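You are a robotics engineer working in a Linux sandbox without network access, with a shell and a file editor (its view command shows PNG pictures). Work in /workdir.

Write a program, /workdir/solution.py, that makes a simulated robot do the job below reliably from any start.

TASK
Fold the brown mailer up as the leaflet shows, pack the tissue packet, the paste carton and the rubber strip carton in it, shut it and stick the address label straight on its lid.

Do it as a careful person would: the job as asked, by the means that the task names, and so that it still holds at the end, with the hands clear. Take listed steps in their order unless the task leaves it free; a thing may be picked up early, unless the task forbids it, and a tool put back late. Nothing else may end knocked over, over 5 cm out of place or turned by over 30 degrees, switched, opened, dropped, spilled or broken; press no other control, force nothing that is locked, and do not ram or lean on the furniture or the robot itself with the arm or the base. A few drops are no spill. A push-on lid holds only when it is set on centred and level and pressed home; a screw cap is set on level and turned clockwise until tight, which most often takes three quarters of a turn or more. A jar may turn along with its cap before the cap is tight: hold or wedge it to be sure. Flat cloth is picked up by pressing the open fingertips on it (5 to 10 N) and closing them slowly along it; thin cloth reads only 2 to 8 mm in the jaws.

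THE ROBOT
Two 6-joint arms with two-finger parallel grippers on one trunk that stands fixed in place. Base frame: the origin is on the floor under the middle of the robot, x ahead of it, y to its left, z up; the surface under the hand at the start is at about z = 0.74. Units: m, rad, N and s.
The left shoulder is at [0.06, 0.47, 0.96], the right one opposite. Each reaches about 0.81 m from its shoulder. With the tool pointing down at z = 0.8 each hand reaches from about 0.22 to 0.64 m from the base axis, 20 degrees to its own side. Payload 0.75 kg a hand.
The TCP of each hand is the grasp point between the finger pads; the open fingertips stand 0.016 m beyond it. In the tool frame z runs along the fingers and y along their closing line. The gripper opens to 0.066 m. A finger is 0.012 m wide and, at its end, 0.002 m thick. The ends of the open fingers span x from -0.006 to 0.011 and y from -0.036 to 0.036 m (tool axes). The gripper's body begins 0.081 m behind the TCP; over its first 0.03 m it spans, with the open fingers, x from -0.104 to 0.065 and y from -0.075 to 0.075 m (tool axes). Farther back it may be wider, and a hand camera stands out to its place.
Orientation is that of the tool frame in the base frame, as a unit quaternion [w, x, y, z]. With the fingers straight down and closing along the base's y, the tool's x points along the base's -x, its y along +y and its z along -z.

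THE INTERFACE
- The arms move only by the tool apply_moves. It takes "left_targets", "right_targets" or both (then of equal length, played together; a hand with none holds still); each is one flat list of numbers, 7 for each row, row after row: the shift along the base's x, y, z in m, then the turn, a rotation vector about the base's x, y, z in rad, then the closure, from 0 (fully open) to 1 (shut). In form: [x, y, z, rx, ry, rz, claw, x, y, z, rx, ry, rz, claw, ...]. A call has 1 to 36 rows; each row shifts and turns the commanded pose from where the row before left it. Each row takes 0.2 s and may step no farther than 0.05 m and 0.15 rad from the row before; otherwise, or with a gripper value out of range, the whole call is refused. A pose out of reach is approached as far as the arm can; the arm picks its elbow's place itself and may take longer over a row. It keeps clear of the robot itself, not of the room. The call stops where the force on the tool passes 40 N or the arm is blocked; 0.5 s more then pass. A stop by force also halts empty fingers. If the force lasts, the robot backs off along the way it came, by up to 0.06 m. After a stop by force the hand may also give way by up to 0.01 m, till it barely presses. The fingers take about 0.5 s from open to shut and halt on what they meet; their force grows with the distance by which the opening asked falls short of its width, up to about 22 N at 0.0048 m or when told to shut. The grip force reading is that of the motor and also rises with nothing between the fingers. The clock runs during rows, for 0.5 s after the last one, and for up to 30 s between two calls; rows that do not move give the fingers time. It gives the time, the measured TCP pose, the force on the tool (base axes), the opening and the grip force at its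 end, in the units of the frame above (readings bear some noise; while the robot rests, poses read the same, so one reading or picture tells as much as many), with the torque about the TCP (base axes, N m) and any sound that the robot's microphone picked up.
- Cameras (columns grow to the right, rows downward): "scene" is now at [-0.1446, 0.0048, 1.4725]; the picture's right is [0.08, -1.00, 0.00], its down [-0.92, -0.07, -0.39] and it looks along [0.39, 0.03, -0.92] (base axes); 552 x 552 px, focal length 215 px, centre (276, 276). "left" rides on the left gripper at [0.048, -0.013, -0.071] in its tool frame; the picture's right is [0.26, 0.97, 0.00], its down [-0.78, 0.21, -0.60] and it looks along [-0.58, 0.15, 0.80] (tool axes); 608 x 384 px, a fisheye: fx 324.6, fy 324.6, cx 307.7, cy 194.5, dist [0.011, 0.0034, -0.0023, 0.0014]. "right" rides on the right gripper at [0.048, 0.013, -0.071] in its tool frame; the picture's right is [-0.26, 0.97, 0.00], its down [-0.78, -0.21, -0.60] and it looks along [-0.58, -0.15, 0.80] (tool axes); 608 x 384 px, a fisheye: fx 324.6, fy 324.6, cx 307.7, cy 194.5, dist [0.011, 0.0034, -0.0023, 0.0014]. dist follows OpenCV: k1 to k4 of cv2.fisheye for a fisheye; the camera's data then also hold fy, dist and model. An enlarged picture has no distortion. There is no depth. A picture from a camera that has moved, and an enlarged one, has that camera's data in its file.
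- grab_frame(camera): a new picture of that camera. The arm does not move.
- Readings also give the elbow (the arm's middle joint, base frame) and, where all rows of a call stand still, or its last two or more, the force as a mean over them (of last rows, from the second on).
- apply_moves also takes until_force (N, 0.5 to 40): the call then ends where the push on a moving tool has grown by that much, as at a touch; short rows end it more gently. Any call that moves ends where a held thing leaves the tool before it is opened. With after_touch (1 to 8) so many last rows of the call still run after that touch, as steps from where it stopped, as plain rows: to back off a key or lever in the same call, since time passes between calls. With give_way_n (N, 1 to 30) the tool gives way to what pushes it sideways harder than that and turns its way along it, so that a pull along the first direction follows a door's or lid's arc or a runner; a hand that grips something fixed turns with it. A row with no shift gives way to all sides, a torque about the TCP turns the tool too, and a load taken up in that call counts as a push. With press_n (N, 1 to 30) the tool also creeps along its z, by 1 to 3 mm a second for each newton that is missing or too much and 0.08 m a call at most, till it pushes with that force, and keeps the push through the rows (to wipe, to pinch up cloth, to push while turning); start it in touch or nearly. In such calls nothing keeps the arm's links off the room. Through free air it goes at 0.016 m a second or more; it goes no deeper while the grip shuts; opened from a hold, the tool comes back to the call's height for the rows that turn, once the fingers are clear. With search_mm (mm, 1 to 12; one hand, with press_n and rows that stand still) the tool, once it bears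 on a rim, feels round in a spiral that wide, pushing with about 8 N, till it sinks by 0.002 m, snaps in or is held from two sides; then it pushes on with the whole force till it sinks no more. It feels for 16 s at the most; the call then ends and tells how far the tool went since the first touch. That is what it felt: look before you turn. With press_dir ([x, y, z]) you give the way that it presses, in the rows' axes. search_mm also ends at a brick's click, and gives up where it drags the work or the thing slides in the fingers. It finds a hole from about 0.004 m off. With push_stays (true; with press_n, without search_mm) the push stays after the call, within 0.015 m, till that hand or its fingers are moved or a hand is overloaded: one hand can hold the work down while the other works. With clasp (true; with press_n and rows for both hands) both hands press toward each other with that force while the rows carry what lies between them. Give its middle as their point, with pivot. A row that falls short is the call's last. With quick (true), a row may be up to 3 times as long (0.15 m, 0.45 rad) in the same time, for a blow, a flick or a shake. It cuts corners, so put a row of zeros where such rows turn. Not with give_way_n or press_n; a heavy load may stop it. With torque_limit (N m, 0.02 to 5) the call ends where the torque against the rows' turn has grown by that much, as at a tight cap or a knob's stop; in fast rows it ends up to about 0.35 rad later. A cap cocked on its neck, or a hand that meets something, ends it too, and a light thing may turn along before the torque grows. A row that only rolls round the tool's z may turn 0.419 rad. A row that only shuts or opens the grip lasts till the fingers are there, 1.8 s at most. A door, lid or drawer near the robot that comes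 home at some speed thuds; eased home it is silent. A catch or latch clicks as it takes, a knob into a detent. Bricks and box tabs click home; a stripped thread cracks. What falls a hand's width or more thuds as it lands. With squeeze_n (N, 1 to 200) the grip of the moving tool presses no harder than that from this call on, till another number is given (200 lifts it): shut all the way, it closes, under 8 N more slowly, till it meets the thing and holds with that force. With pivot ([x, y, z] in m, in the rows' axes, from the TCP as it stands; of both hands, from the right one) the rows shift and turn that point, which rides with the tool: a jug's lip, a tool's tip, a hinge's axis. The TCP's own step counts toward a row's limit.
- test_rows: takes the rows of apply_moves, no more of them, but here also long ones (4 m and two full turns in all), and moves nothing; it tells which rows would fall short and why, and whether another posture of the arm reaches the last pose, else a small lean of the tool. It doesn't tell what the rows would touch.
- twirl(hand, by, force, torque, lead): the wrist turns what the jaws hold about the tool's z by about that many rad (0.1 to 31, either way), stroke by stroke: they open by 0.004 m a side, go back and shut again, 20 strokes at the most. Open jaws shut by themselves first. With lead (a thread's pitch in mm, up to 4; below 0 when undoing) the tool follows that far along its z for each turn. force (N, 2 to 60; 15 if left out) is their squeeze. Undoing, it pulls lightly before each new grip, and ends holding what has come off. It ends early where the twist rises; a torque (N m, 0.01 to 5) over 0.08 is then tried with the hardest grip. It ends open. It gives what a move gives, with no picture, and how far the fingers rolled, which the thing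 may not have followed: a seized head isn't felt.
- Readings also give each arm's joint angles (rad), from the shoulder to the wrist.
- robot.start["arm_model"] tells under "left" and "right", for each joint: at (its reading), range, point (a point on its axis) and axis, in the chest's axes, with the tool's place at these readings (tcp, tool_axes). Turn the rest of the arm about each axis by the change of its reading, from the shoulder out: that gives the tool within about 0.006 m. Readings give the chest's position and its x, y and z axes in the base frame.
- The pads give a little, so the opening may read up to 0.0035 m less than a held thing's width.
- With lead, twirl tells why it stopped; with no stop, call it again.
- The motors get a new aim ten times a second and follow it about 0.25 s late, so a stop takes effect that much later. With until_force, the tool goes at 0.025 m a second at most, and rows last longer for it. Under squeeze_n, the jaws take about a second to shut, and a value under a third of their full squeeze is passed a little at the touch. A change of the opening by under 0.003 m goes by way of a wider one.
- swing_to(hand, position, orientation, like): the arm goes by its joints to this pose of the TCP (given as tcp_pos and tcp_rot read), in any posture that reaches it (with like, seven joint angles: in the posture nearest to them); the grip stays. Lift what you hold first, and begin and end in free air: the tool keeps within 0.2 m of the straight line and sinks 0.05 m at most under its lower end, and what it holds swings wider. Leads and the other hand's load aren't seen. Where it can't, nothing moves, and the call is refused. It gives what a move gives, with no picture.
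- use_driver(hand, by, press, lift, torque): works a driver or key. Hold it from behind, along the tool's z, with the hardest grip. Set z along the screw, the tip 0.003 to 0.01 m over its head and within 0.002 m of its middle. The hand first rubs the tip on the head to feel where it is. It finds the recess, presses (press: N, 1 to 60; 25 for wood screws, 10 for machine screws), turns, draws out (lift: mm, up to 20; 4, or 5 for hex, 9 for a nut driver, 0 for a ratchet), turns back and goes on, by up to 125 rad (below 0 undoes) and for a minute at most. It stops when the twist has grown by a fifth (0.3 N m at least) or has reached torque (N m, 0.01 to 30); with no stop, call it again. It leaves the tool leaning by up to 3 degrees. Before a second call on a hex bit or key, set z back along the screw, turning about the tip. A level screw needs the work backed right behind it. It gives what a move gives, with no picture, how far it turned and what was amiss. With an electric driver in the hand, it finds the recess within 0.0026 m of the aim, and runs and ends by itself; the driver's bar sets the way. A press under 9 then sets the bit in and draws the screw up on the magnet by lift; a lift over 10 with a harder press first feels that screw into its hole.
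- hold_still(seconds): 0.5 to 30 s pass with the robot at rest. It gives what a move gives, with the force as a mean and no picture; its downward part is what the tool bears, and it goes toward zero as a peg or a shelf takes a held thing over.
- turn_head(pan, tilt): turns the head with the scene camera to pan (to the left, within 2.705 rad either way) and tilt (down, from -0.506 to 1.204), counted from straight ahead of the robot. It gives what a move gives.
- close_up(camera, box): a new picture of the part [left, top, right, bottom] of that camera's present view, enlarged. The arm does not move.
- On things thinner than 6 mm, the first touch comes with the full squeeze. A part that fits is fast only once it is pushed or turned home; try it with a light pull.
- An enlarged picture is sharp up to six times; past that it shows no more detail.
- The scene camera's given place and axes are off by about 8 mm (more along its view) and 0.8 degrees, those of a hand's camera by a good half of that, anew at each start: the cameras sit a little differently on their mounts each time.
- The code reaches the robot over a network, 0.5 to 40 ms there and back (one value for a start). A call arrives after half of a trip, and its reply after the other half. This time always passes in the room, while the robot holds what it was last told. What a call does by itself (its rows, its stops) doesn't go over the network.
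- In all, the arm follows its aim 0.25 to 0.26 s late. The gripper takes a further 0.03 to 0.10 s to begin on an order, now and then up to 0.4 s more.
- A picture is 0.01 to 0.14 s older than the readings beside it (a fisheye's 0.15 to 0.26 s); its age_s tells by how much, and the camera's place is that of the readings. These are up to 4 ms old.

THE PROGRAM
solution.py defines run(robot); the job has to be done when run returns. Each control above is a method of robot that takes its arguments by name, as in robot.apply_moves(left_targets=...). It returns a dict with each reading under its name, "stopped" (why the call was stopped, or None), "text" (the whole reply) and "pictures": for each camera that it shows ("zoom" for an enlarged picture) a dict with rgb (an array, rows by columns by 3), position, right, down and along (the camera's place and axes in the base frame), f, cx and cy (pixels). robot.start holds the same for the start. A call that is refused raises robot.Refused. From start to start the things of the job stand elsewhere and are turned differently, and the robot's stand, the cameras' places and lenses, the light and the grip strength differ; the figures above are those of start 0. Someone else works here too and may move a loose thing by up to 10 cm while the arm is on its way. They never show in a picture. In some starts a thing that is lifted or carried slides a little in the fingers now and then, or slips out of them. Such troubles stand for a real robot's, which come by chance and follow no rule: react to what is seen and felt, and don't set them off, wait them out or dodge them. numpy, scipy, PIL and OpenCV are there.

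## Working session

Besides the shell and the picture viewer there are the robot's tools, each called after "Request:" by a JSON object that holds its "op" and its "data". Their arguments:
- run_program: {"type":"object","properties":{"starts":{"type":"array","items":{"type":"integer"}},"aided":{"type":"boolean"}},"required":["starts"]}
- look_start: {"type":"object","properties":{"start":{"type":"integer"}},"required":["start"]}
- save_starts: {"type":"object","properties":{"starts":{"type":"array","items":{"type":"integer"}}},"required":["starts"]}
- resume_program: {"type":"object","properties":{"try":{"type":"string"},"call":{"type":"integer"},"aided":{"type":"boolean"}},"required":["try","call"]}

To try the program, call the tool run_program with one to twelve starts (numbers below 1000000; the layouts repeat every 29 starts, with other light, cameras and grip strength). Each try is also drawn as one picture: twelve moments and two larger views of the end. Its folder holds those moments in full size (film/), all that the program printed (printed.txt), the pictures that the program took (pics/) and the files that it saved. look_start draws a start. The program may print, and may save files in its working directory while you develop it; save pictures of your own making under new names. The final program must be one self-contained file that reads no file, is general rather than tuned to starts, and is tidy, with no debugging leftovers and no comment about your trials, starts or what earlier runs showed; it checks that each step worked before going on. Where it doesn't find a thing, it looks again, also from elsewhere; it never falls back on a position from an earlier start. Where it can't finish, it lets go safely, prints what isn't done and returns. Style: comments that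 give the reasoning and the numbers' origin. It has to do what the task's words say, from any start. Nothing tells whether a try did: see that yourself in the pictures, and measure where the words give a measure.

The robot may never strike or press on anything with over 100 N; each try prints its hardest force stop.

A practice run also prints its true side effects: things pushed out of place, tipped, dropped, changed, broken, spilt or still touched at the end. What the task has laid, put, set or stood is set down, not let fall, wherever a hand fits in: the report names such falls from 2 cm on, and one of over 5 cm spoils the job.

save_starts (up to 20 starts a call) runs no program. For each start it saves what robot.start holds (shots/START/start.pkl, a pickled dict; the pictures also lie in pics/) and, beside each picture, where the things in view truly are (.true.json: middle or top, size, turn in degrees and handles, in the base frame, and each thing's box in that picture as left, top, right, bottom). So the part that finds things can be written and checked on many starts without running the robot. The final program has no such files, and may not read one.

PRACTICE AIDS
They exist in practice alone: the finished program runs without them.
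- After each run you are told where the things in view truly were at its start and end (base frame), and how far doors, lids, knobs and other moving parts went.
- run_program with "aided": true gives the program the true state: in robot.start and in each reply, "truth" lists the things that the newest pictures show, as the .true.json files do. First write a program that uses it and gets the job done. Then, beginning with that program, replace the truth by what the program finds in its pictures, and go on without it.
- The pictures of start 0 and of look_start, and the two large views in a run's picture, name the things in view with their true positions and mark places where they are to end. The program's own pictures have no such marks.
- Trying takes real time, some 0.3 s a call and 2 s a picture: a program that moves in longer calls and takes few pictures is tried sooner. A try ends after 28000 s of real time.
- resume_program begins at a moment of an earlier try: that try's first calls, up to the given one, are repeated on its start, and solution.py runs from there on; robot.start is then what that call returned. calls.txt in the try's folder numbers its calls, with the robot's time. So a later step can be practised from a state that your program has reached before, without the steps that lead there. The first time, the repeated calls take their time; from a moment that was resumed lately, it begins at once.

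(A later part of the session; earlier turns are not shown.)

```bash
cd /workdir; cat src/g_sides.py dev/harness.py dev/dry.py /tmp/p8.py dev/e1.py dev/e6.py
```

```text
# ---------------------------------------------------------------- ears and side walls

class Builder(Folder):

    def arm_on(self, s):
        return self.left if s > 0 else self.right

    def hold_inside(self, arm, y=10):
        """Hold the floor down from above, clear of the lid and of the standing walls."""
        s = arm.side
        self.hold(arm, *[(12, y * s, leaning(s, out, 17, 180 + roll)) for out in (15, 25, 32) for roll in (0, 12)])

    def fold_ear(self, s, wall, top=168):
        """Push an ear round its crease with the shut fingertips, low down, where the soft wall gives least."""
        B, hand, ear, k = self.box, self.arm_on(s), f"{self.arm_on(s).name} {wall} ear", 1 if wall == "back" else -1

        def pose(angle, first, last, roll):
            R, t = folded(ear, {wall: self.angles[wall], ear: angle})
            pitch = np.interp(angle, [60, 140], [first, last])
            axes = B.axes @ side_on(s, np.interp(angle, [90, 160], [0, min(0, 8 * k)]), pitch) @ Rz(rad(roll * s))
            behind = 2 + 3 * abs(np.sin(rad(angle)))
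            return B(R @ [k * 69, 121 * s, -behind] + t), axes, 0, B.axes @ R @ EZ * np.clip((angle - rest) / 8, 0, 2)

        rest = self.angles.get(ear, 0)
        how = self.pick(hand, [(first, last, roll) for roll in (0, -10, -20) for first in (42, 50) for last in (32, 27, 38)],
                        lambda c: [pose(angle, *c) for angle in (rest - 20, 60, 100, top)])
        push = lambda angle: pose(angle, *how)
        tip, axes = push(rest - 20)[:2]
        self.go(self.travel(hand, tip - axes[:, 2] * 0.025, axes, 0).to(tip), within=0.002)
        self.sweep(hand, push, rest - 20, top, 5)
        self.dwell(5)
        self.sweep(hand, push, top, 80, 10, loaded=False)
        self.angles[ear] = 92
        self.play(Path(hand).by(-axes[:, 2] * 0.015), free=True)

    def fold_ears(self, s):
        holder = self.arm_on(-s)
        self.hold_inside(holder)
        for wall in ("front", "back"):
            self.fold_ear(s, wall)
        self.let_go(holder, 0.07)
        self.park(holder)

    def grip_front(self, arm, y=50):
        """Pinch the front wall from above and stand it upright; gives pose(lift, push) for that hold."""
        B, s, rest = self.box, arm.side, self.angles["front"]

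        def pose(angle, out, roll):
            R, t = folded("front", {"front": angle})
            return B(R @ [-90, y * s, CARD / 2] + t), B.axes @ Ry(rad(angle - 90)) @ leaning(s, out, 0, roll)

        how = self.pick(arm, [(out, roll) for roll in (90, -90) for out in (12, 22, 32)], lambda c: [pose(rest, *c), pose(88, *c)])
        tip, axes = pose(rest, *how)
        self.go(self.travel(arm, tip - axes[:, 2] * 0.03, axes, 0.03).to(tip), within=0.002)
        self.play(Path(arm).to(gap=0).wait(3).to(push=axes[:, 2] * 7))
        self.sweep(arm, lambda angle: (*pose(angle, *how), 0, -EZ * 8), rest, 88, 4)
        self.angles["front"] = 88
        return pose(88, *how)[0]

    def raise_side(self, s, holder, held):
        """Lift the mailer's front, slip a finger under the side flap, and stand the flap up."""
        B, hand, gap = self.box, self.arm_on(s), 0.05
        outer = hand.name + " outer"

        def fork(angle, inward, over):
            R, t = folded(outer, {outer: angle})
            axes = B.axes @ aim(side_on(s, 90 - inward, 44)[:, 2], R @ EZ * over * s)
            return B(R @ [-30, 180 * s, 0] + t) - finger(axes, gap, B.axes @ -R @ EZ), axes, gap, B.axes @ R @ EZ * min(1.2, angle / 12)

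        how = self.pick(hand, [(inward, over) for over in (1, -1) for inward in (25, 35, 15, 45)],
                        lambda c: [fork(angle, *c) for angle in (0, 45, 95)])
        axes = fork(0, *how)[1]
        self.play(Path(holder).to(push=0).to(held + B.axes @ [2 * MM, 0, 21 * MM], speed=0.04), free=True)
        way = unit(B.axes.T @ axes[:, 2] * [1, 1, 0])[:2]
        self.wedge_under(hand, [-30, 180 * s] - way * 34, (-30, 180 * s), B.axes.T @ axes, gap, 1)
        self.play(Path(holder).to(held, speed=0.04).to(push=-EZ * 8))
        self.sweep(hand, lambda angle: fork(angle, *how), 5, 92, 4)
        self.dwell(3)
        self.sweep(hand, lambda angle: fork(angle, *how), 92, 44, 8, loaded=False)
        self.angles[outer] = 48
        self.play(Path(hand).by(-hand.goal_axes[:, 2] * 0.045), free=True)

    def roll_side(self, s):
        """Roll the flap over the ears: one finger turns the inner wall down, the other backs the outer wall."""
        B, hand = self.box, self.arm_on(s)
        outer, top, inner = (f"{hand.name} {part}" for part in ("outer", "top", "inner"))

        def pose(turned, toward, roll):
            # Up to 90 the outer wall rises; what comes after is shared by the two creases at its top.
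            over = max(0, turned - 90)
            R, t = folded(inner, {outer: min(turned, 90), top: over / 2, inner: over / 2})
            touch = R @ [-4, 194 * s, 0] + t
            out = np.interp(over, [90, 165], [32, 0])
            axes = B.axes @ Rx(rad(-out * s)) @ leaning(s, 0, toward, 180 + roll)
            gap = max(0, 95.5 - touch[1] * s) / np.cos(rad(out)) * MM
            return B(touch) - finger(axes, gap, -EY * s), axes, gap, B.axes @ R @ EZ * np.interp(turned, [50, 90, 100, 150, 180], [0, 1, 2.3, 2.3, 0])

        rest = self.angles[outer]
        how = self.pick(hand, [(toward, roll) for roll in (0, 8) for toward in (6, 12)],
                        lambda c: [pose(turned, *c) for turned in (rest - 12, 90, 180, 270)])
        roll = lambda turned: pose(turned, *how)
        self.go(self.travel(hand, roll(rest - 12)[0] + EY * s * 0.012 + EZ * 0.01, roll(rest - 12)[1], 0).to(roll(rest - 12)[0]), within=0.003)
        for a, b in ((rest - 12, 90), (90, 135), (135, 180), (180, 225), (225, 268)):
            self.sweep(hand, roll, a, b, 4)
        self.play(Path(hand).to(gap=0).wait(5))
        print(self.text[-300:])
        self.angles.update({outer: 90, top: 90, inner: 90})
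        self.play(Path(hand).to(gap=0.03).wait(2).by(-hand.goal_axes[:, 2] * 0.055), free=True)

    def fold_side(self, s):
        holder = self.arm_on(-s)
        held = self.grip_front(holder)
        self.raise_side(s, holder, held)
        self.roll_side(s)
        self.play(Path(holder).to(push=0).to(gap=0.03).wait(2).by(-holder.goal_axes[:, 2] * 0.035), free=True)
        self.park(self.arm_on(s), holder)
"""Dev only: call counting, checkpoints for resume_program, truth printing."""
import pickle, glob, os, time
from PIL import Image
np.set_printoptions(precision=1, suppress=True, linewidth=200)
class Counted:
    def __init__(s, robot, n=0):
        s._r=robot; s.n=n; s.start=robot.start; s.Refused=robot.Refused; s.truth={}; s.t=0; s.strict=True; s.note(robot.start)
    def note(s,r):
        for t in r.get('truth',[]) or []: s.truth[t['name']]=dict(t,n=s.n)
        s.t=r.get('t',s.t)
    def __getattr__(s,k):
        f=getattr(s._r,k)
        def g(**kw):
            r=f(**kw); s.n+=1; s.note(r)
            if r.get('stopped'):
                print('   STOP call',s.n,r['stopped'][:110])
                if s.strict: raise SystemExit
            if k=='apply_moves' and ('short' in r['text'] or 'reach' in r['text']): print('   TEXT',s.n,[l for l in r['text'].split('\n') if 'short' in l or 'reach' in l][0][:200])
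            return r
        return g
def ckpt(c,name):
    c.take(c.robot.hold_still(seconds=0.5))
    rb=c.robot; c.robot=None
    pickle.dump((rb.n,{k:(v if not isinstance(v,(Arm,tuple)) or k=='head' else None) for k,v in c.__dict__.items() if k not in('left','right','arms')},c.left.__dict__,c.right.__dict__),open(f'ck_{name}.pkl','wb')) if False else None
    import io
    class P(pickle.Pickler):
        def reducer_override(s,o):
            if isinstance(o,type) and globals().get(o.__name__) is o and o.__module__==Arm.__module__: return eval,("__import__('builtins')._G[%r]"%o.__name__,)
            return NotImplemented
    with open(f'ck_{name}.pkl','wb') as f: P(f).dump((rb.n,c))
    c.robot=rb; print(f'CKPT {name} call {rb.n} t={rb.t}')
def restore(robot,run,name,cls=None):
    import builtins; builtins._G=globals()
    n,c=pickle.load(open(glob.glob(f'/workdir/runs/{run}*/ck_{name}.pkl')[0],'rb'))
    if cls: c.__class__=cls
    if not hasattr(c,'angles'): c.angles={}
    c.robot=Counted(robot,n); c.take(robot.start)
    for a in c.arms:
        if not hasattr(a,'push'): a.push=np.zeros(3); a.loaded_q=a.goal_q.copy()
    return c
SHORT={'front wall':'F','back wall':'B','lid':'Lid','tuck flap':'Tk','left front ear':'lfe','right front ear':'rfe','left back ear':'lbe','right back ear':'rbe','left outer wall':'lo','left wall top':'lt','left inner wall':'li','right outer wall':'ro','right wall top':'rt','right inner wall':'ri','left lid wing':'lw','right lid wing':'rw'}
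def state(c):
    T=c.robot.truth; out=[]
    for k,v in SHORT.items():
        t=T.get('brown mailer '+k)
        if t and t['n']>=c.robot.n-1 and abs(t['now'])>0.5: out.append(f"{v}={t['now']:.0f}")
    m=T.get('brown mailer')
    if m: out.append('box%s yaw%.0f tilt%s'%(c.blank.local(np.array(m['centre'])).round(1),m['yaw']+90,m['tilt']))
    return ' '.join(out)
def show(c,tag,hands=(),save=True):
    v=c.scene_view(c.box([[-110,160,0],[-110,-160,0],[130,0,150]])); k=len(glob.glob('s_*.png'))
    Image.fromarray(v.rgb).save(f's_{k:02d}_{tag}.png')
    print(tag,'|',state(c),'|',' '.join('%s tip%s err%s w%.1f'%(a.name[0],c.box.local(a.pose()[0]),a.error()/MM,a.width/MM) for a in c.arms if a.goal[2]<0.96))
    for a in hands: Image.fromarray(c.picture(a.name).rgb).save(f's_{k:02d}_{tag}_{a.name[0]}.png')
    return v
def sync_truth(c):
    c.picture('scene'); m=c.robot.truth['brown mailer']; c.box=Frame(*(np.array(m['centre'][:2])+c.truth_off),rad(m['yaw']+90))
def lean(a,out,ahead=0,roll=0):
    return Rx(rad(-out*a.side))@Ry(rad(ahead))@Rz(rad(roll*a.side))@DOWN
def ang(c,k):
    t=c.robot.truth.get('brown mailer '+{v:n for n,v in SHORT.items()}[k])
    return t['now'] if t and t['n']>=c.robot.n-1 else np.nan
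def Fest(a): return a.felt()
def zoom(c,a,p,tag,half=32):
    v=View(c.robot.grab_frame(camera=a.name)['pictures'][a.name]) if not hasattr(c,'_hv') else c._hv
    c._hv=v; v.place,v.axes=camera_pose(a,a.q+a.offset); at=np.clip(v.project(np.asarray(p)),half,v.size-half)
    z=c.picture(a.name,[*(at-half),*(at+half)]); Image.fromarray(z.rgb).save(f"s_{len(glob.glob('s_*.png')):02d}_{tag}.png")
def tsync(c):
    c.picture('scene'); m=c.robot.truth['brown mailer']
    if not hasattr(c,'truth_off'): c.truth_off=np.array([0.003,-0.005])
    c.box=Frame(*(np.array(m['centre'][:2])+c.truth_off),rad(m['yaw']+90)); return c.box

LONG={'front':'F','back':'B','lid':'Lid','tuck':'Tk',**{f'{n} {k}':n[0]+v for n in('left','right') for k,v in(('front ear','fe'),('back ear','be'),('outer','o'),('top','t'),('inner','i'),('wing','w'))}}
TOP=[globals()[k] for k in('Job','Closer','Packer','Builder','Folder') if k in globals()][0]
class Dev(TOP):
    leaflet=None
    def look(c,*arms,tag='look'):
        c.park(*arms); c.picture('scene'); m=c.robot.truth['brown mailer']
        if not hasattr(c,'truth_off'): c.truth_off=c.blank.origin[:2]-np.array(getattr(c,'truth0',[0.341,-0.026]))
        c.box=Frame(*(np.array(m['centre'][:2])+c.truth_off),rad(m['yaw']+90))
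        if not hasattr(c,'angles'): c.angles={}
        for k,v in LONG.items():
            t=c.robot.truth.get('brown mailer '+{v:n for n,v in SHORT.items()}[v])
            if t: c.angles[k]=t['now']
        if np.isfinite(backang(c)): c.angles['back']=backang(c)
        print(tag,' '.join('%s=%.0f'%(LONG[k],v) for k,v in c.angles.items() if abs(v)>0.6),state(c).split('box')[-1])
        if m['tilt']>5: raise SystemExit
    def play(c,*p,**k):
        r=Folder.play(c,*p,**k)
        if getattr(c,"talk",0)>bool(k.get("free")) or max(np.linalg.norm(q.arm.error()) for q in p)>0.012: print('    ',' '.join('%s %s F%s'%(q.arm.name[0],c.box.local(q.arm.pose()[0]),q.arm.felt()) for q in p),state(c))
        return r
    def route(c,arm,*k):
        cl=c.room(arm).clearance(*arm_balls(arm.side,k[1]+arm.offset,k[2]))
        if cl<-0.001: print('    END CLEARANCE',arm.name,round(cl,3))
        t0=time.process_time(); w=Folder.route(c,arm,*k)
        if len(w)>2 and getattr(c,'talk',0): print('    route',arm.name,len(w),'%.1fs'%(time.process_time()-t0))
        return w
def begin(robot):
    c=Dev(Counted(robot)); c.calibrate()
    c.truth0=c.robot.truth['brown mailer']['centre'][:2]
    if c.truth0[0]<0.26: c.leaflet=Frame(*c.blank(360,0,0)[:2])
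    elif c.truth0[0]<0.29: c.leaflet=Frame(*c.blank(295,0,0)[:2])
    print('blank',c.blank.origin/MM,c.truth0); return c
def backang(c):
    """Back wall's angle from where lid, wings or tuck are (the wall itself is often hidden from the truth list)."""
    T=c.robot.truth; m=T['brown mailer']; F=Frame(*m['centre'][:2],rad(m['yaw']+90))
    t=T.get('brown mailer back wall')
    if t and t['n']>=c.robot.n-1: return t['now']
    L=T.get('brown mailer lid',{}).get('now',0)
    for k,r in(('lid',45.7),('tuck flap',118),('right lid wing',45.5),('left lid wing',45.5)):
        t=T.get('brown mailer '+k)
        if t and t['n']>=c.robot.n-1:
            p=F.local(np.array(t['centre'])); return np.degrees(np.arctan2(p[2]-1.3,p[0]-47.5)-np.arctan2(r*np.sin(rad(L)),58+r*np.cos(rad(L))))
    return np.nan
"""Dev only: kinematic dry run of the steps over layouts; reports reach, keep-out and clearance of fixed things / other hand."""
exec(open('/workdir/dev/chk.py').read())
import inspect, collections
LAYS={0:(244,14),7:(282,-14),17:(289,-71),18:(298,25),1:(341,-78),10:(340,85),13:(341,-26),2:(398,-25),14:(391,-117),23:(395,35),27:(389,76)}
class NoRobot:
    def __getattr__(s,k): return lambda **kw:None
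def fake_arm(name):
    a=Arm.__new__(Arm); a.name=name; a.side=1 if name=='left' else -1; a.offset=np.zeros(6); a.gap=a.width=0.066
    a.q=inverse(a.side,np.array([0.27,0.43*a.side,0.97])-(Rx(rad(-15*a.side))@DOWN)@TIP,Rx(rad(-15*a.side))@DOWN); a.let_be(); a.mount=nominal_mount(a.side); return a
class Dry(TOP):
    def __init__(c,lay,x=None,yaw=0):
        c.robot=NoRobot(); c.left,c.right=c.arms=fake_arm('left'),fake_arm('right'); c.angles={}; c.lay=lay; c.stopped=None
        X,Y=LAYS[lay]; c.blank=Frame(X*MM,Y*MM); c.box=Frame(max(X,x or 0)*MM,Y*MM,rad(yaw)); c.bad={}; c.rows=0
        c.fixed={k:v for k,v in room(X).items() if k!='mat'}
        c.foot={0:360,7:295,17:300}.get(lay,275); c.leaflet=Frame((X+c.foot)*MM,Y*MM)
        c.fixed['leaf']=_pts(np.array([[x+0.25*z,y,z] for x in(c.foot,c.foot+60) for y in(-330,330) for z in(-9,300)],float),999)
    def take(c,r): pass
    def settle(c,*a,**k): return True
    def look(c,*arms,**k): c.park(*arms)
    def note(c,key,val,txt=''):
        f=[x for x in inspect.stack(0) if x.function not in('note','play','go','arc','sweep','hold','let_go','<module>','park','dry','<lambda>','look')]
        key=(f[0].function+':%d'%f[0].lineno if f else '?',key)
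        if key not in c.bad or val<c.bad[key][0]: c.bad[key]=(val,txt)
    def play(c,*paths,free=False,**o):
        n=max(len(p) for p in paths); c.rows+=n+5.5*(1+n//34)
        for p in paths: p.wait(n-len(p))
        for k in range(n):
            for p in paths:
                a=p.arm; tip,ax,gap,push=p[k]; q=a.joints(tip,ax,a.q)
                if q is None: c.note(a.name[0]+' REACH',-1,str(c.box.local(tip))); continue
                a.q=q; a.gap=a.width=gap; a.let_be(); a.push=push
                e=a.ease(tip,ax)
                if e<0.33: c.note(a.name[0]+' ease',round(e,2),'q'+str(q)+' x%.0f'%(min([1]+[b[0] for b in tip+(BULK-TIP)@ax.T if b[2]<0.9])/MM))
            if k%3==0 or k==n-1:
                H=[hand_at(a.side,c.blank.local(a.goal),a.goal_axes,round(a.gap/MM/6)*6) for a in c.arms]
                for p in paths:
                    h=H[p.arm is c.right]
                    bx=box_at({LONG[m]:v for m,v in c.angles.items()}); hb=hand_at(p.arm.side,c.box.local(p.arm.goal),c.box.axes.T@p.arm.goal_axes,round(p.arm.gap/MM/6)*6)
                    for s in (near({m:v for m,v in hb.items() if m[0]!='f'},bx,4),near(h,c.fixed,6),near(h,H[p.arm is c.left],8),near({m:v for m,v in h.items() if m[0]!='f'},{'mat':MATB},6)):
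                        if s: w=s.split()[0]; c.note(p.arm.name[0]+' '+w.split(':')[0],int(w.split(':')[1]))
        return True
MATB=_pts(_box((-400,400),(-600,600),(-50,0)),999)
def dry(steps,lays=LAYS,**kw):
    for lay in lays:
        c=Dry(lay,**kw)
        try: steps(c)
        except Failed as e: print(lay,'FAILED',e)
        print(lay,'%.0fs'%(c.rows*0.2),'; '.join('%s %s=%s %s'%(*k,*v) for k,v in c.bad.items()))
exec(open('/workdir/dev/dry.py').read())
def steps(c):
    c.text=''
    c.angles.update({'front':70,'back':74,'right wing':14,'left wing':14,**{f'{a} {b} ear':95 for a in('left','right') for b in('front','back')}})
    c.fold_side(1); c.fold_side(-1); c.look()
dry(steps,[0,7,17,10,13,14,27],x=390)
def run(robot):
    c=restore(robot,'057_start14','walls',Dev); c.talk=1
    for s in (1,-1): c.fold_ears(s); c.look(tag='ears'); show(c,'ears')
    ckpt(c,'ears')
def run(robot):
    c=begin(robot); ckpt(c,'cal'); c.talk=1
    s,h,_=c.roles()
    for k in range(3):
        c.talk=0; c.crease_wing(); c.look(h,tag='wing'); c.talk=1
        if c.angles.get(h.name+' wing',0)>10: break
    ckpt(c,'wing')
    c.raise_back(); c.look(tag='back'); ckpt(c,'back')
    c.raise_front(); c.look(tag='walls'); show(c,'walls'); ckpt(c,'walls')
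```

```bash
cd /workdir; cat src/b_vision.py src/e_calib.py; cat dev/chk.py dev/geo.py
```

```text
# ---------------------------------------------------------------- pictures

class View:
    """A picture with its camera's place and axes (columns: right, down, along)."""

    def __init__(self, data):
        self.rgb = np.asarray(data["rgb"])
        self.place = np.array(data["position"], float)
        self.axes = Rotation.from_matrix(np.array([data["right"], data["down"], data["along"]]).T).as_matrix()
        self.f = np.array([data["f"], data.get("fy", data["f"])])
        self.centre = np.array([data["cx"], data["cy"]]) - 0.5
        self.dist = data.get("dist")
        self.size = np.array(self.rgb.shape[1::-1])
        self.smooth = cv2.GaussianBlur(self.rgb.astype(np.float32), (0, 0), 0.7)

    def project(self, points, nudge=None):
        """Pixels of points; `nudge` shifts and turns the camera first."""
        place, axes = self.place, self.axes
        if nudge is not None:
            place, axes = place + nudge[:3], turn(nudge[3:6]) @ axes
        P = (points - place) @ axes
        if self.dist is None:
            scale = 1 / np.maximum(P[..., 2], 1e-3)
        else:
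            r = np.maximum(np.hypot(P[..., 0], P[..., 1]), 1e-9)
            angle = np.arctan2(r, P[..., 2])
            scale = angle * np.polyval([*self.dist[::-1], 1], angle**2) / r
        return P[..., :2] * scale[..., None] * self.f + self.centre

    def shift(self, nudge):
        self.place, self.axes = self.place + nudge[:3], turn(nudge[3:6]) @ self.axes

    def holds(self, pixels):
        return np.all((pixels > 1) & (pixels < self.size - 2), axis=-1)

    def colours(self, pixels):
        at = [pixels[..., 1], pixels[..., 0]]
        return np.stack([map_coordinates(self.smooth[..., c], at, order=1, mode="nearest") for c in range(3)], -1)

    def find_edges(self, points, along, inner, reach, strength):
        """Seek each model edge point up to `reach` pixels across its edge.

        `inner` holds points on the thing's side of the edge. strength(far in, in, out, far out)
        rates a place by the colours beside it. Gives: found, pixel, outward normal.
        """
        at = self.project(points)
        tangent = self.project(points + along * 1e-4) - at
        normal = tangent[:, ::-1] * [1, -1] / np.maximum(np.linalg.norm(tangent, axis=1), 1e-9)[:, None]
        normal *= np.sign(np.sum((at - self.project(inner)) * normal, axis=1))[:, None]
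        s = np.arange(-reach - 2.5, reach + 2.6, 0.5)
        line = at[:, None] + normal[:, None] * s[:, None]
        c = self.colours(line)
        score = strength(c[:, :-10], c[:, 4:-6], c[:, 6:-4], c[:, 10:]) * self.holds(line[:, 5:-5])
        k = np.clip(score.argmax(1), 1, score.shape[1] - 2)
        a, b, d = (score[np.arange(len(k)), k + j] for j in (-1, 0, 1))
        peak = s[5:-5][k] + 0.5 * np.clip(0.5 * (a - d) / np.minimum(a - 2 * b + d, -1e-6), -1, 1)
        return b > 6, at + normal * peak[:, None], normal


def redness(c):
    """About 0.12 on card and on the wooden table, -0.15 on the green mat, under any of the lights."""
    return (c[..., 0] - c[..., 1]) / (c[..., 0] + c[..., 1] + 30)


def card_on_mat(far_in, inside, outside, far_out):
    return (inside[..., 0] - outside[..., 0]) * (redness(far_in) > 0.04) * (redness(far_out) < -0.04)


def dark_on_light(far_in, inside, outside, far_out):
    return (outside.max(-1) - inside.max(-1)) * (far_in.max(-1) < 0.6 * far_out.max(-1)) * (far_out.max(-1) > 90)


def robust_fit(residuals, spread, scale, start=None, pull=None):
    """Gauss-Newton with outliers damped beyond `scale` and a prior of this spread about `pull`.

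    Gives the unknowns, the residuals, and the information matrix of the data alone.
    """
    spread = np.asarray(spread, float)
    x = np.zeros(len(spread)) if start is None else np.array(start, float)
    pull = np.zeros(len(spread)) if pull is None else pull
    for _ in range(4):
        r = residuals(x)
        J = np.column_stack([(residuals(x + d) - r) / 1e-6 for d in np.eye(len(x)) * 1e-6])
        JW = J.T / (1 + (r / scale) ** 2)
        x = x - np.linalg.solve(JW @ J + np.diag(spread**-2), JW @ r + (x - pull) / spread**2)
    return x, residuals(x), JW @ J


def fit_camera(view, points, along, inner, strength, reaches, spread):
    """Move the view's camera until the model's edges lie on the picture's.

    Gives the number of edge points that agree within a pixel, and the information matrix.
    """
    moved = np.zeros(6)
    for reach in reaches:
        found, at, normal = view.find_edges(points, along, inner, reach, strength)
        if found.sum() < 12:
            return 0, None
        across = lambda x: np.sum((view.project(points[found], x) - at[found]) * normal[found], axis=1)
        x, r, information = robust_fit(across, spread, max(0.7, reach / 4), pull=-moved)
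        view.shift(x)
        moved += x
    return int(np.sum(abs(r) < 1)), information


# ---------------------------------------------------------------- the flat blank

MAT_Z = 0.749
CARD = 2.6     # mm
# Left half of the blank's outline in mm from the floor panel's middle, measured in rectified
# pictures, in pieces that run with the card on their right. The last two are the slot's sides.
OUTLINE = [
    [(-102.9, 90), (-102, 108), (-87.3, 133.1), (-54.2, 133.1)],
    [(-48.8, 128), (-48.8, 151)],
    [(-44.8, 153), (-41.8, 213.7), (-10, 213.7)],
    [(10, 213.7), (41.8, 213.7), (44.8, 153)],
    [(48.8, 151), (48.8, 128)],
    [(54.2, 133.1), (87.3, 133.1), (102, 108), (102.9, 90)],
    [(110, 92), (115.5, 103), (122, 110.9), (131, 119.3), (147.2, 130.7), (173.2, 130.7), (190.3, 82)],
    [(197, 77.4), (226, 77.4)],
    [(-11, 84.3), (11, 84.3)],
    [(11, 88.9), (-11, 88.9)]]


class Frame:
    """A frame that lies on the mat; its own coordinates are in mm, z up from the mat."""

    def __init__(self, x, y, yaw=0.0):
        self.origin, self.yaw, self.axes = np.array([x, y, MAT_Z]), yaw, Rz(yaw)

    def __call__(self, *xyz):
        local = np.asarray(xyz[0] if len(xyz) == 1 else xyz, float)
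        return self.origin + local @ self.axes.T * MM

    def local(self, points):
        return (points - self.origin) @ self.axes / MM


def outline_edges(frame):
    """Points every 3 mm on the flat blank's upper edge, their tangents, and points just inside."""
    rows = []
    for piece in OUTLINE:
        for a, b in zip(np.array(piece), np.array(piece[1:])):
            length, t = np.linalg.norm(b - a), unit(b - a)
            for s in np.linspace(2.5, length - 2.5, max(1, int((length - 4) / 3))):
                p = a + t * s
                rows.append([[*p, CARD], [*(p + t), CARD], [p[0] + t[1], p[1] - t[0], CARD]])
    rows = frame(np.concatenate([rows, np.array(rows) * [1, -1, 1]]))
    return rows[:, 0], (rows[:, 1] - rows[:, 0]) / MM, rows[:, 2]


def outline_match(view, frame, margin, nudges):
    """For each nudge of the camera, how much card lies inside the outline and mat outside it."""
    points, _, inner = (v[::3] for v in outline_edges(frame))
    red = redness(view.smooth)
    kind = (red > 0.04) * 1.0 - (red < -0.04)
    scores = []
    for nudge in nudges:
        total = 0
        for sign in (1, -1):
            at = view.project(points + (inner - points) * margin * sign, nudge)
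            at = at[view.holds(at)].round().astype(int)
            total += sign * kind[at[:, 1], at[:, 0]].sum()
        scores.append(total)
    return np.array(scores)


def finger_edges(gap):
    """Points on the outlines of both fingers as their camera sees them, in tool axes.

    The tip's corners and the edges' slopes were triangulated from pictures at several openings.
    """
    rows = []
    for s in (1, -1):
        y = gap / 2
        for start, way, lengths in (((8.4 * MM, y, 16 * MM), (-1, 0, 0), np.linspace(1.5, 8.3, 8)),
                                    ((-1.4 * MM, y, 16 * MM), (-0.356, 0.098, -1), np.linspace(2, 35, 16)),
                                    ((8.4 * MM, y + 2 * MM, 16 * MM), (0.203, 0.429, -1), np.linspace(2, 30, 16))):
            for length in lengths * MM:
                rows.append(np.array([start + np.array(way) * length, unit(way), (2 * MM, y + 4 * MM, -5 * MM)]) * [1, s, 1])
    return tuple(np.array(rows).transpose(1, 0, 2))


# ---------------------------------------------------------------- calibration

def nominal_mount(side):
    """The hand camera's given place and axes in the tool frame."""
    axes = [[0.2562 * side, 0.9666, 0], [-0.776, 0.2054 * side, -0.5964], [-0.5765, 0.1531 * side, 0.8027]]
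    return np.array([48.2, -12.75 * side, -71.4]) * MM, Rotation.from_matrix(np.array(axes).T).as_matrix()


def camera_pose(arm, q):
    tcp, R = forward(arm.side, q)[:2]
    return tcp + R @ arm.mount[0], R @ arm.mount[1]


class Cell(Mover):
    """The robot with its cameras and joints calibrated against the blank."""

    def __init__(self, robot):
        super().__init__(robot)
        self.head = None       # the scene camera's calibrated place and axes
        self.head_view = None

    def hand_view(self, arm, box=None):
        view = self.picture(arm.name)
        view.place, view.axes = camera_pose(arm, arm.q + arm.offset)
        return view

    def scene_view(self, points):
        """An enlarged picture from the head that takes in these points."""
        at = self.head_view.project(np.asarray(points))
        half = np.clip(np.ptp(at, axis=0).max() / 2 + 2, 46, 275)     # 46: sixfold, the sharpest
        middle = np.clip((at.min(0) + at.max(0)) / 2, half, self.head_view.size - half)
        view = self.picture("scene", [*(middle - half), *(middle + half)])
        if self.head is not None:
            view.place, view.axes = self.head
        return view

    def aside(self, *arms):
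        """Hands up and out to their own sides, where they hide nothing from the head."""
        paths = []
        for arm in arms or self.arms:
            path = Path(arm)
            path.by(EZ * max(0.0, 0.9 - arm.goal[2]))
            paths.append(path.to([0.27, 0.43 * arm.side, 0.97], Rx(rad(-15 * arm.side)) @ DOWN, speed=0.16))
        self.play(*paths, free=True)

    def find_blank(self):
        """The blank's place as the uncalibrated head camera has it."""
        self.take(self.robot.turn_head(pan=0.0, tilt=0.95))
        self.head_view = self.picture("scene")
        frame = Frame(0.33, 0)
        for reach_x, reach_y, step, margin in ((0.2, 0.25, 0.008, 8), (0.012, 0.012, 0.002, 3)):
            view = self.scene_view([frame(-110 - reach_x / MM, 220 + reach_y / MM, 0),
                                    frame(255 + reach_x / MM, -220 - reach_y / MM, 0),
                                    frame(-110 - reach_x / MM, -220 - reach_y / MM, 0)])
            shifts = np.array([[x, y, 0, 0, 0, 0] for x in np.arange(-reach_x, reach_x, step)
                               for y in np.arange(-reach_y, reach_y, step)])
            best = shifts[outline_match(view, frame, margin, shifts).argmax()]
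            frame = Frame(*(frame.origin - best[:3])[:2])
        place, axes = view.place, view.axes
        agree, _ = fit_camera(view, *outline_edges(frame), card_on_mat, (16, 10, 6, 3, 2),
                              [0.03, 0.03, 0.008, 0.015, 0.015, 0.2])
        if agree < 90:
            raise Failed("the flat mailer wasn't found")
        # Carry the fitted blank back into the frame of the camera's given pose.
        back = axes @ view.axes.T
        origin = place + back @ (frame.origin - view.place)
        self.blank = self.box = Frame(origin[0], origin[1], np.arctan2(back[1, 0], back[0, 0]))

    def calibrate_mount(self, arm):
        """Find the hand camera's place on the hand from the outline of its open fingers."""
        view = self.picture(arm.name)
        view.place, view.axes = nominal_mount(arm.side)
        agree, _ = fit_camera(view, *finger_edges(arm.width), dark_on_light, (45, 35, 25, 15, 8, 4, 3),
                              [0.015] * 3 + [0.012] * 3)
        if agree >= 55:
            arm.mount = view.place, view.axes
        return agree >= 55

    def sight_blank(self, arm, first):
        """Joint readings, the hand camera's pose as the blank's outline gives it, and its certainty."""
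        view = self.hand_view(arm)
        if first:
            # The wrist's roll may be read 6 degrees off: search before fitting.
            tcp, R = forward(arm.side, arm.q + arm.offset)[:2]
            nudges = np.array([[*(tcp + turn(R[:, 2] * a) @ (view.place - tcp) - view.place + [x, y, 0]), *(R[:, 2] * a)]
                               for a in np.arange(-0.16, 0.17, 0.04) for x in np.arange(-0.035, 0.036, 0.007)
                               for y in np.arange(-0.035, 0.036, 0.007)])
            view.shift(nudges[outline_match(view, self.blank, 6, nudges).argmax()])
        agree, information = fit_camera(view, *outline_edges(self.blank), card_on_mat, (24, 16, 10, 6, 3, 3),
                                        [0.03] * 3 + [0.1] * 3)
        return (arm.q.copy(), view.place, view.axes, information) if agree >= 70 else None

    def solve_offsets(self, sights):
        """Joint offsets of both arms and the blank's true place that best explain the sights."""
        blank, terms = self.blank, []
        for k, arm in enumerate(self.arms):
            for q, place, axes, information in sights[arm.name]:
                # The picture's own doubt (0.4 px), and some 1.5 to 3 mrad of play in each joint.
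                _, _, ax, at = forward(arm.side, q)
                J = np.r_[np.cross(ax, place - at).T, ax.T] * [0.001, 0.001, 0.001, 0.003, 0.003, 0.003]
                doubt = 0.16 * np.linalg.inv(information + np.eye(6)) + J @ J.T
                terms.append((k, arm, q, place, axes, np.linalg.cholesky(np.linalg.inv(doubt)).T))

        def misfit(x):
            out = []
            for k, arm, q, place, axes, weight in terms:
                p, R = camera_pose(arm, q + x[6 * k:6 * k + 6])
                seen = blank.origin + [x[12], x[13], 0] + Rz(x[14]) @ (place - blank.origin)
                out.append(weight @ np.r_[seen - p, rotvec(Rz(x[14]) @ axes @ R.T)])
            return np.concatenate(out)

        x, r, _ = robust_fit(misfit, [0.01, 0.02, 0.02, 0.04, 0.04, 0.08] * 2 + [0.015, 0.015, 0.02], 3)
        return x, r

    def calibrate(self):
        """Look at the blank from working postures, and learn the arms' and cameras' errors from it."""
        self.aside()
        self.find_blank()
        sights = {arm.name: [] for arm in self.arms}
        # Tip (x, y, z in mm, y to the hand's own side), lean outward, lean forward, roll (degrees).
        postures = [(10, 130, 130, 25, 0, 0), (30, 115, 80, 30, 10, 30), (20, 110, 70, 45, 0, -30),
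                    (10, 120, 60, 30, -20, 70), (40, 110, 60, 35, 15, -75), (110, 110, 70, 35, -20, 0),
                    (-10, 125, 60, 15, 10, 10), (80, 120, 80, 50, -10, 45)]
        for x, y, z, out, ahead, roll in postures:
            paths = []
            for arm in self.arms:
                tip = self.blank(x, y * arm.side, z)
                poses = [(tip + [further, 0, higher], leaning(arm.side, out + more, -ahead, roll))
                         for higher in (0, 0.04) for further in (0, 0.03, 0.06) for more in (0, 10, -10, 20)]
                poses = [pose for pose in poses if self.leeway(arm, *pose, OPENING) > 0.012]
                tip, axes = arm.choose(poses, lambda pose: [pose]) if poses else (tip, None)
                if poses and arm.ease(tip, axes) > 0.2:
                    paths.append(self.travel(arm, tip, axes, OPENING))
            self.play(*paths, free=True)
            for arm in self.arms:
                if arm.mount is None and not self.calibrate_mount(arm):
                    continue
                sight = self.sight_blank(arm, first=not sights[arm.name])
                if sight:
                    sights[arm.name].append(sight)
            if any(sights.values()):
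                found, misfit = self.solve_offsets(sights)
                for k, arm in enumerate(self.arms):
                    arm.offset = found[6 * k:6 * k + 6]
                    arm.let_be()
        if min(len(s) for s in sights.values()) < 4:
            raise Failed("the hand cameras couldn't be calibrated on the mailer")
        self.sights, self.misfit = sights, misfit
        self.blank = self.box = Frame(*(self.blank.origin[:2] + found[12:14]), self.blank.yaw + found[14])
        self.park()
        self.calibrate_head()

    def calibrate_head(self):
        view = self.scene_view(self.blank([[-110, 220, 0], [-110, -220, 0], [255, 0, 0]]))
        shifts = np.array([[x, y, 0, 0, 0, 0] for x in np.arange(-0.04, 0.04, 0.003) for y in np.arange(-0.04, 0.04, 0.003)])
        view.shift(shifts[outline_match(view, self.blank, 4, shifts).argmax()])
        agree, _ = fit_camera(view, *outline_edges(self.blank), card_on_mat, (16, 10, 6, 3, 2), [0.04] * 3 + [0.06] * 3)
        if agree < 90:
            raise Failed("the head camera couldn't be calibrated on the mailer")
        self.head = self.head_view.place, self.head_view.axes = view.place, view.axes
import sys,glob
exec(''.join(open(f).read() for f in sorted(glob.glob('/workdir/src/*.py')))+open('/workdir/dev/harness.py').read()+open('/workdir/dev/geo.py').read())
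class A_: 
    def __init__(s,side): s.side=side
aL,aR=A_(1),A_(-1)
def reach(side,tip,ax,bx,by):
    q=inverse(side,np.array([bx,by,749])*MM+np.asarray(tip)*MM-ax@TIP,ax)
    return None if q is None else q.round(2)
LAY=[(244,14),(282,-14),(289,-71),(298,25),(341,-78),(340,85),(398,-25),(391,-117),(395,35),(389,76)]
LAY2=[(max(x,365),y) for x,y in LAY[1:2]+LAY[4:]]
def table(name,side,tip,ax,lay=LAY):
    o=[]
    for bx,by in lay:
        q=reach(side,tip,ax,bx,by); o.append('   --------  ' if q is None else '%4.1f/%4.1f/%4.1f'%(q[3],q[4],q[5])+('!' if q[2]<0.45 else ' '))
    print('%-14s'%name,''.join(o))
"""Dev only: clearance checker. Everything in the box frame, mm."""
from scipy.spatial import ConvexHull
def _box(x,y,z): return np.array([[a,b,c] for a in x for b in y for c in z],float)
def hand_parts(side,gap):
    P={}
    sec=[(16,-1.6,8.4,0,2),(-30,-18,17.7,4.5,21),(-38,-21,19.5,5.3,23.6),(-47,-27,26,6.2,25.5),(-55,-27,26,7,26),(-75,-20,17,7,26)]
    for s in(1,-1): P['f+' if s>0 else 'f-']=np.array([[x,s*(y+gap/2),z] for z,x0,x1,y0,y1 in sec for x in(x0,x1) for y in(y0,y1)])
    P['rail']=_box((-20,17),(-75,75),(-74,-97)); P['plate']=_box((-36,29),(-60,60),(-94,-97))
    P['motor']=_box((-38,10),(-21,21),(-86,-132)); P['wrist']=_box((-22,22),(-33,33),(-132,-225))
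    P['d405']=np.array([[x,y,z] for x,z in((-105,-96),(-115,-118),(-73,-137),(-62,-115),(-38,-115),(-38,-133)) for y in(-21,21)],float)
    P['eye']=np.array([[x,y-13*side,z] for x,z in((54,-72),(63,-83),(52,-94),(17,-90),(17,-84),(42,-81)) for y in(-11,11)],float)
    return P
def _pts(V,step=5):
    H=ConvexHull(V); out=[V]
    for t in H.simplices:
        for i,j in((0,1),(1,2),(2,0)):
            a,b=V[t[i]],V[t[j]]; out.append(np.linspace(a,b,int(np.linalg.norm(b-a)/step)+2))
    return np.concatenate(out),H.equations
_HC={}
def hand_at(side,tip,R,gap):
    k=(side,round(gap))
    if k not in _HC: _HC[k]={n:_pts(V) for n,V in hand_parts(side,k[1]).items()}
    o=np.asarray(tip)-R@(TIP/MM); out={}
    for n,(p,E) in _HC[k].items():
        N=E[:,:3]@R.T; out[n]=(p@R.T+o,np.c_[N,E[:,3]-N@o])
    return out
def _panels():
    P={'floor':(None,None,[(-47.5,-93),(47.5,-93),(47.5,93),(-47.5,93)]),
       'F':('floor',((-47.5,0),(0,1)),[(-47.5,-90),(-47.5,90),(-104.6,90),(-104.6,-90)]),
       'B':('floor',((47.5,0),(0,-1)),[(47.5,-90),(47.5,90),(105.6,90),(105.6,-90)]),
       'Lid':('B',((105.6,0),(0,-1)),[(105.6,-82),(105.6,82),(197,82),(197,-82)]),
       'Tk':('Lid',((197,0),(0,-1)),[(197,-77.4),(197,77.4),(228,77.4),(243,70),(250,55),(250,-55),(243,-70),(228,-77.4)])}
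    for n,s in(('l',1),('r',-1)):
        m=lambda pts,k=1:[(x*k,y*s) for x,y in pts]; h=lambda y:((0,y*s),(s,0))
        ear=[(50.5,90),(54.2,133.1),(87.3,133.1),(102,108),(102.9,90)]
        P[n+'fe']=('F',h(90),m(ear,-1)); P[n+'be']=('B',h(90),m(ear))
        P[n+'w']=('Lid',h(82),m([(108,82),(110,92),(115.5,103),(122,110.9),(131,119.3),(147.2,130.7),(173.2,130.7),(190.3,82)]))
        P[n+'o']=('floor',h(93),m([(-48.8,93),(48.8,93),(48.8,151),(-48.8,151)]))
        P[n+'t']=(n+'o',h(151),m([(-47,151),(47,151),(47,158),(-47,158)]))
        P[n+'i']=(n+'t',h(158),m([(-44.8,158),(44.8,158),(41.8,213.7),(-41.8,213.7)]))
    return P
PAN=_panels()
def panel_pose(n,A):
    par,h,_=PAN[n]
    if par is None: return np.eye(3),np.zeros(3)
    R0,t0=panel_pose(par,A); p=np.r_[h[0],1.3]; Rh=turn(np.r_[h[1],0]*rad(A.get(n,0)))
    return R0@Rh,t0+R0@(p-Rh@p)
_PC={n:_pts(np.array([[x,y,z] for x,y in v[2] for z in(0,2.6)]),3) for n,v in PAN.items()}
def box_at(A):
    out={}
    for n,(p,E) in _PC.items():
        R,t=panel_pose(n,A); N=E[:,:3]@R.T; out[n]=(p@R.T+t,np.c_[N,E[:,3]-N@t])
    return out
def room(bx=340,shift=(0,0)):
    s=np.r_[shift,0]
    return {'mat':_pts(_box((-400,400),(-600,600),(-50,0)),999),'feeder':_pts(_box((82,180),(-368,-272),(0,78))-s),'label':_pts(_box((49,95),(-358,-282),(73,76))-s),
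            'platform':_pts(_box((-500,177-bx),(-600,600),(40,145)),10)}
def gap_between(a,b):
    return min((a[0]@b[1][:,:3].T+b[1][:,3]).max(1).min(),(b[0]@a[1][:,:3].T+a[1][:,3]).max(1).min())
def near(A,B,lim=6,skip=()):
    out=[]
    for n,a in A.items():
        for m,b in B.items():
            if (n,m) in skip or np.any(a[0].min(0)-b[0].max(0)>lim) or np.any(b[0].min(0)-a[0].max(0)>lim): continue
            d=gap_between(a,b)
            if d<lim: out.append((round(d),n,m))
    return ' '.join('%s/%s:%d'%(n,m,d) for d,n,m in sorted(out))
```

View /workdir/start0/pics/000_scene.png

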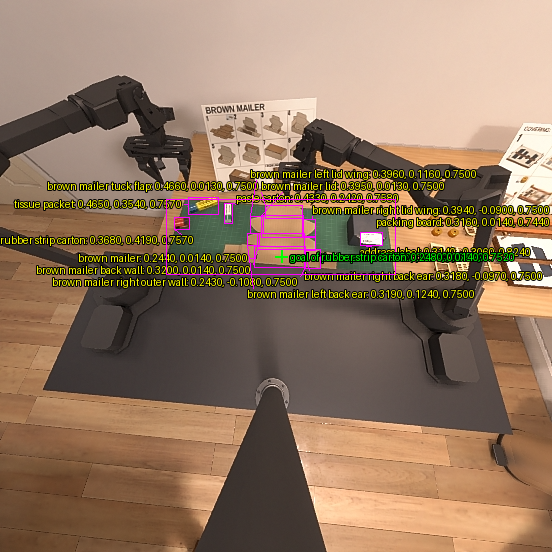

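```bash
cd /workdir; ls runs | tail -12; ls runs/059_start14 | head -30; cat runs/059_start14/printed.txt | tail -30; nproc; free -g
```

```text
053_start13
053_start14
053_start27
053_start7
054_start13
054_start14
054_start27
055_start14
056_start14
057_start14
058_start14
059_start14
calls.txt
ck_ears.pkl
film
film.png
pics
printed.txt
s_00_ears.png
s_01_ears.png
solution.py
     r [ 11.9 -11.7   2.2] F[  0.2   0.4 -10.6] F=82 B=74 lfe=-9 rfe=-1 lbe=-1 rbe=-1 rw=14 box[9.6 5.8 1. ] yaw7 tilt0
    route left 3 0.1s
     l [-43.4  60.2  23.3] F[-0.1 -2.1 -0.6] F=68 B=74 lfe=155 lbe=-1 rbe=-1 box[9.6 5.8 1. ] yaw7 tilt0
     l [-22.2 102.6  23. ] F[ 0.4 -0.4  1.1] F=68 B=74 lfe=92 lbe=-1 rbe=-1 box[9.6 5.8 1. ] yaw7 tilt0
    route left 3 0.0s
     l [43.9 60.1 25.6] F[-1.1  3.9  1.1] F=68 B=64 lfe=92 lbe=156 rbe=-1 lw=1 box[9.6 5.8 1. ] yaw7 tilt0
     l [ 23.2 101.2  26.9] F[-2.8  5.   2.7] F=68 B=65 lfe=92 lbe=93 lw=1 box[9.6 5.8 1. ] yaw7 tilt0
ears rw=14 F=68 B=65 lfe=92 lbe=93 lw=1 rfe=-1 rbe=-1 [9.6 5.8 1. ] yaw7 tilt0
ears | F=68 rfe=-1 rbe=-1 rw=14 box[9.6 5.8 1. ] yaw7 tilt0 | 
    route left 4 0.0s
     l [11.1 11.   1.5] F[ -0.2   0.2 -10.3] F=68 B=65 lfe=92 lbe=93 rbe=-1 lw=1 box[9.6 5.8 1. ] yaw7 tilt0
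     r [-48.4 -59.5  23.4] F[-0.1  0.3  0.2] F=69 B=65 lfe=92 rfe=171 lbe=93 rbe=-1 box[9.6 5.8 1. ] yaw7 tilt0
     r [ -27.2 -102.4   33.6] F[ 0.7  1.8 -2.4] F=68 B=65 lfe=92 rfe=101 lbe=93 rbe=-1 box[9.6 5.8 1. ] yaw7 tilt0
    route right 4 0.0s
     r [ 50.8 -68.3  23.9] F[ 0.2  4.7 -1.2] F=68 B=60 lfe=92 rfe=101 lbe=93 rbe=170 rw=40 box[9.6 5.8 1. ] yaw7 tilt0
     r [  29.1 -100.2   33.9] F[-0.8 -1.6  0.2] F=68 B=74 lfe=92 rfe=101 lbe=93 rbe=101 rw=21 box[9.6 5.8 1. ] yaw7 tilt0
ears rw=21 F=68 B=74 Lid=-1 lfe=92 lbe=93 lw=1 rfe=101 rbe=101 [9.6 5.8 1. ] yaw7 tilt0
ears | F=68 Lid=-1 rfe=101 rbe=101 rw=21 box[9.6 5.8 1. ] yaw7 tilt0 | 
CKPT ears call 154 t=422.3
2
               total        used        free      shared  buff/cache   available
Mem:               3           0           3           0           0           3
Swap:              0           0           0
```

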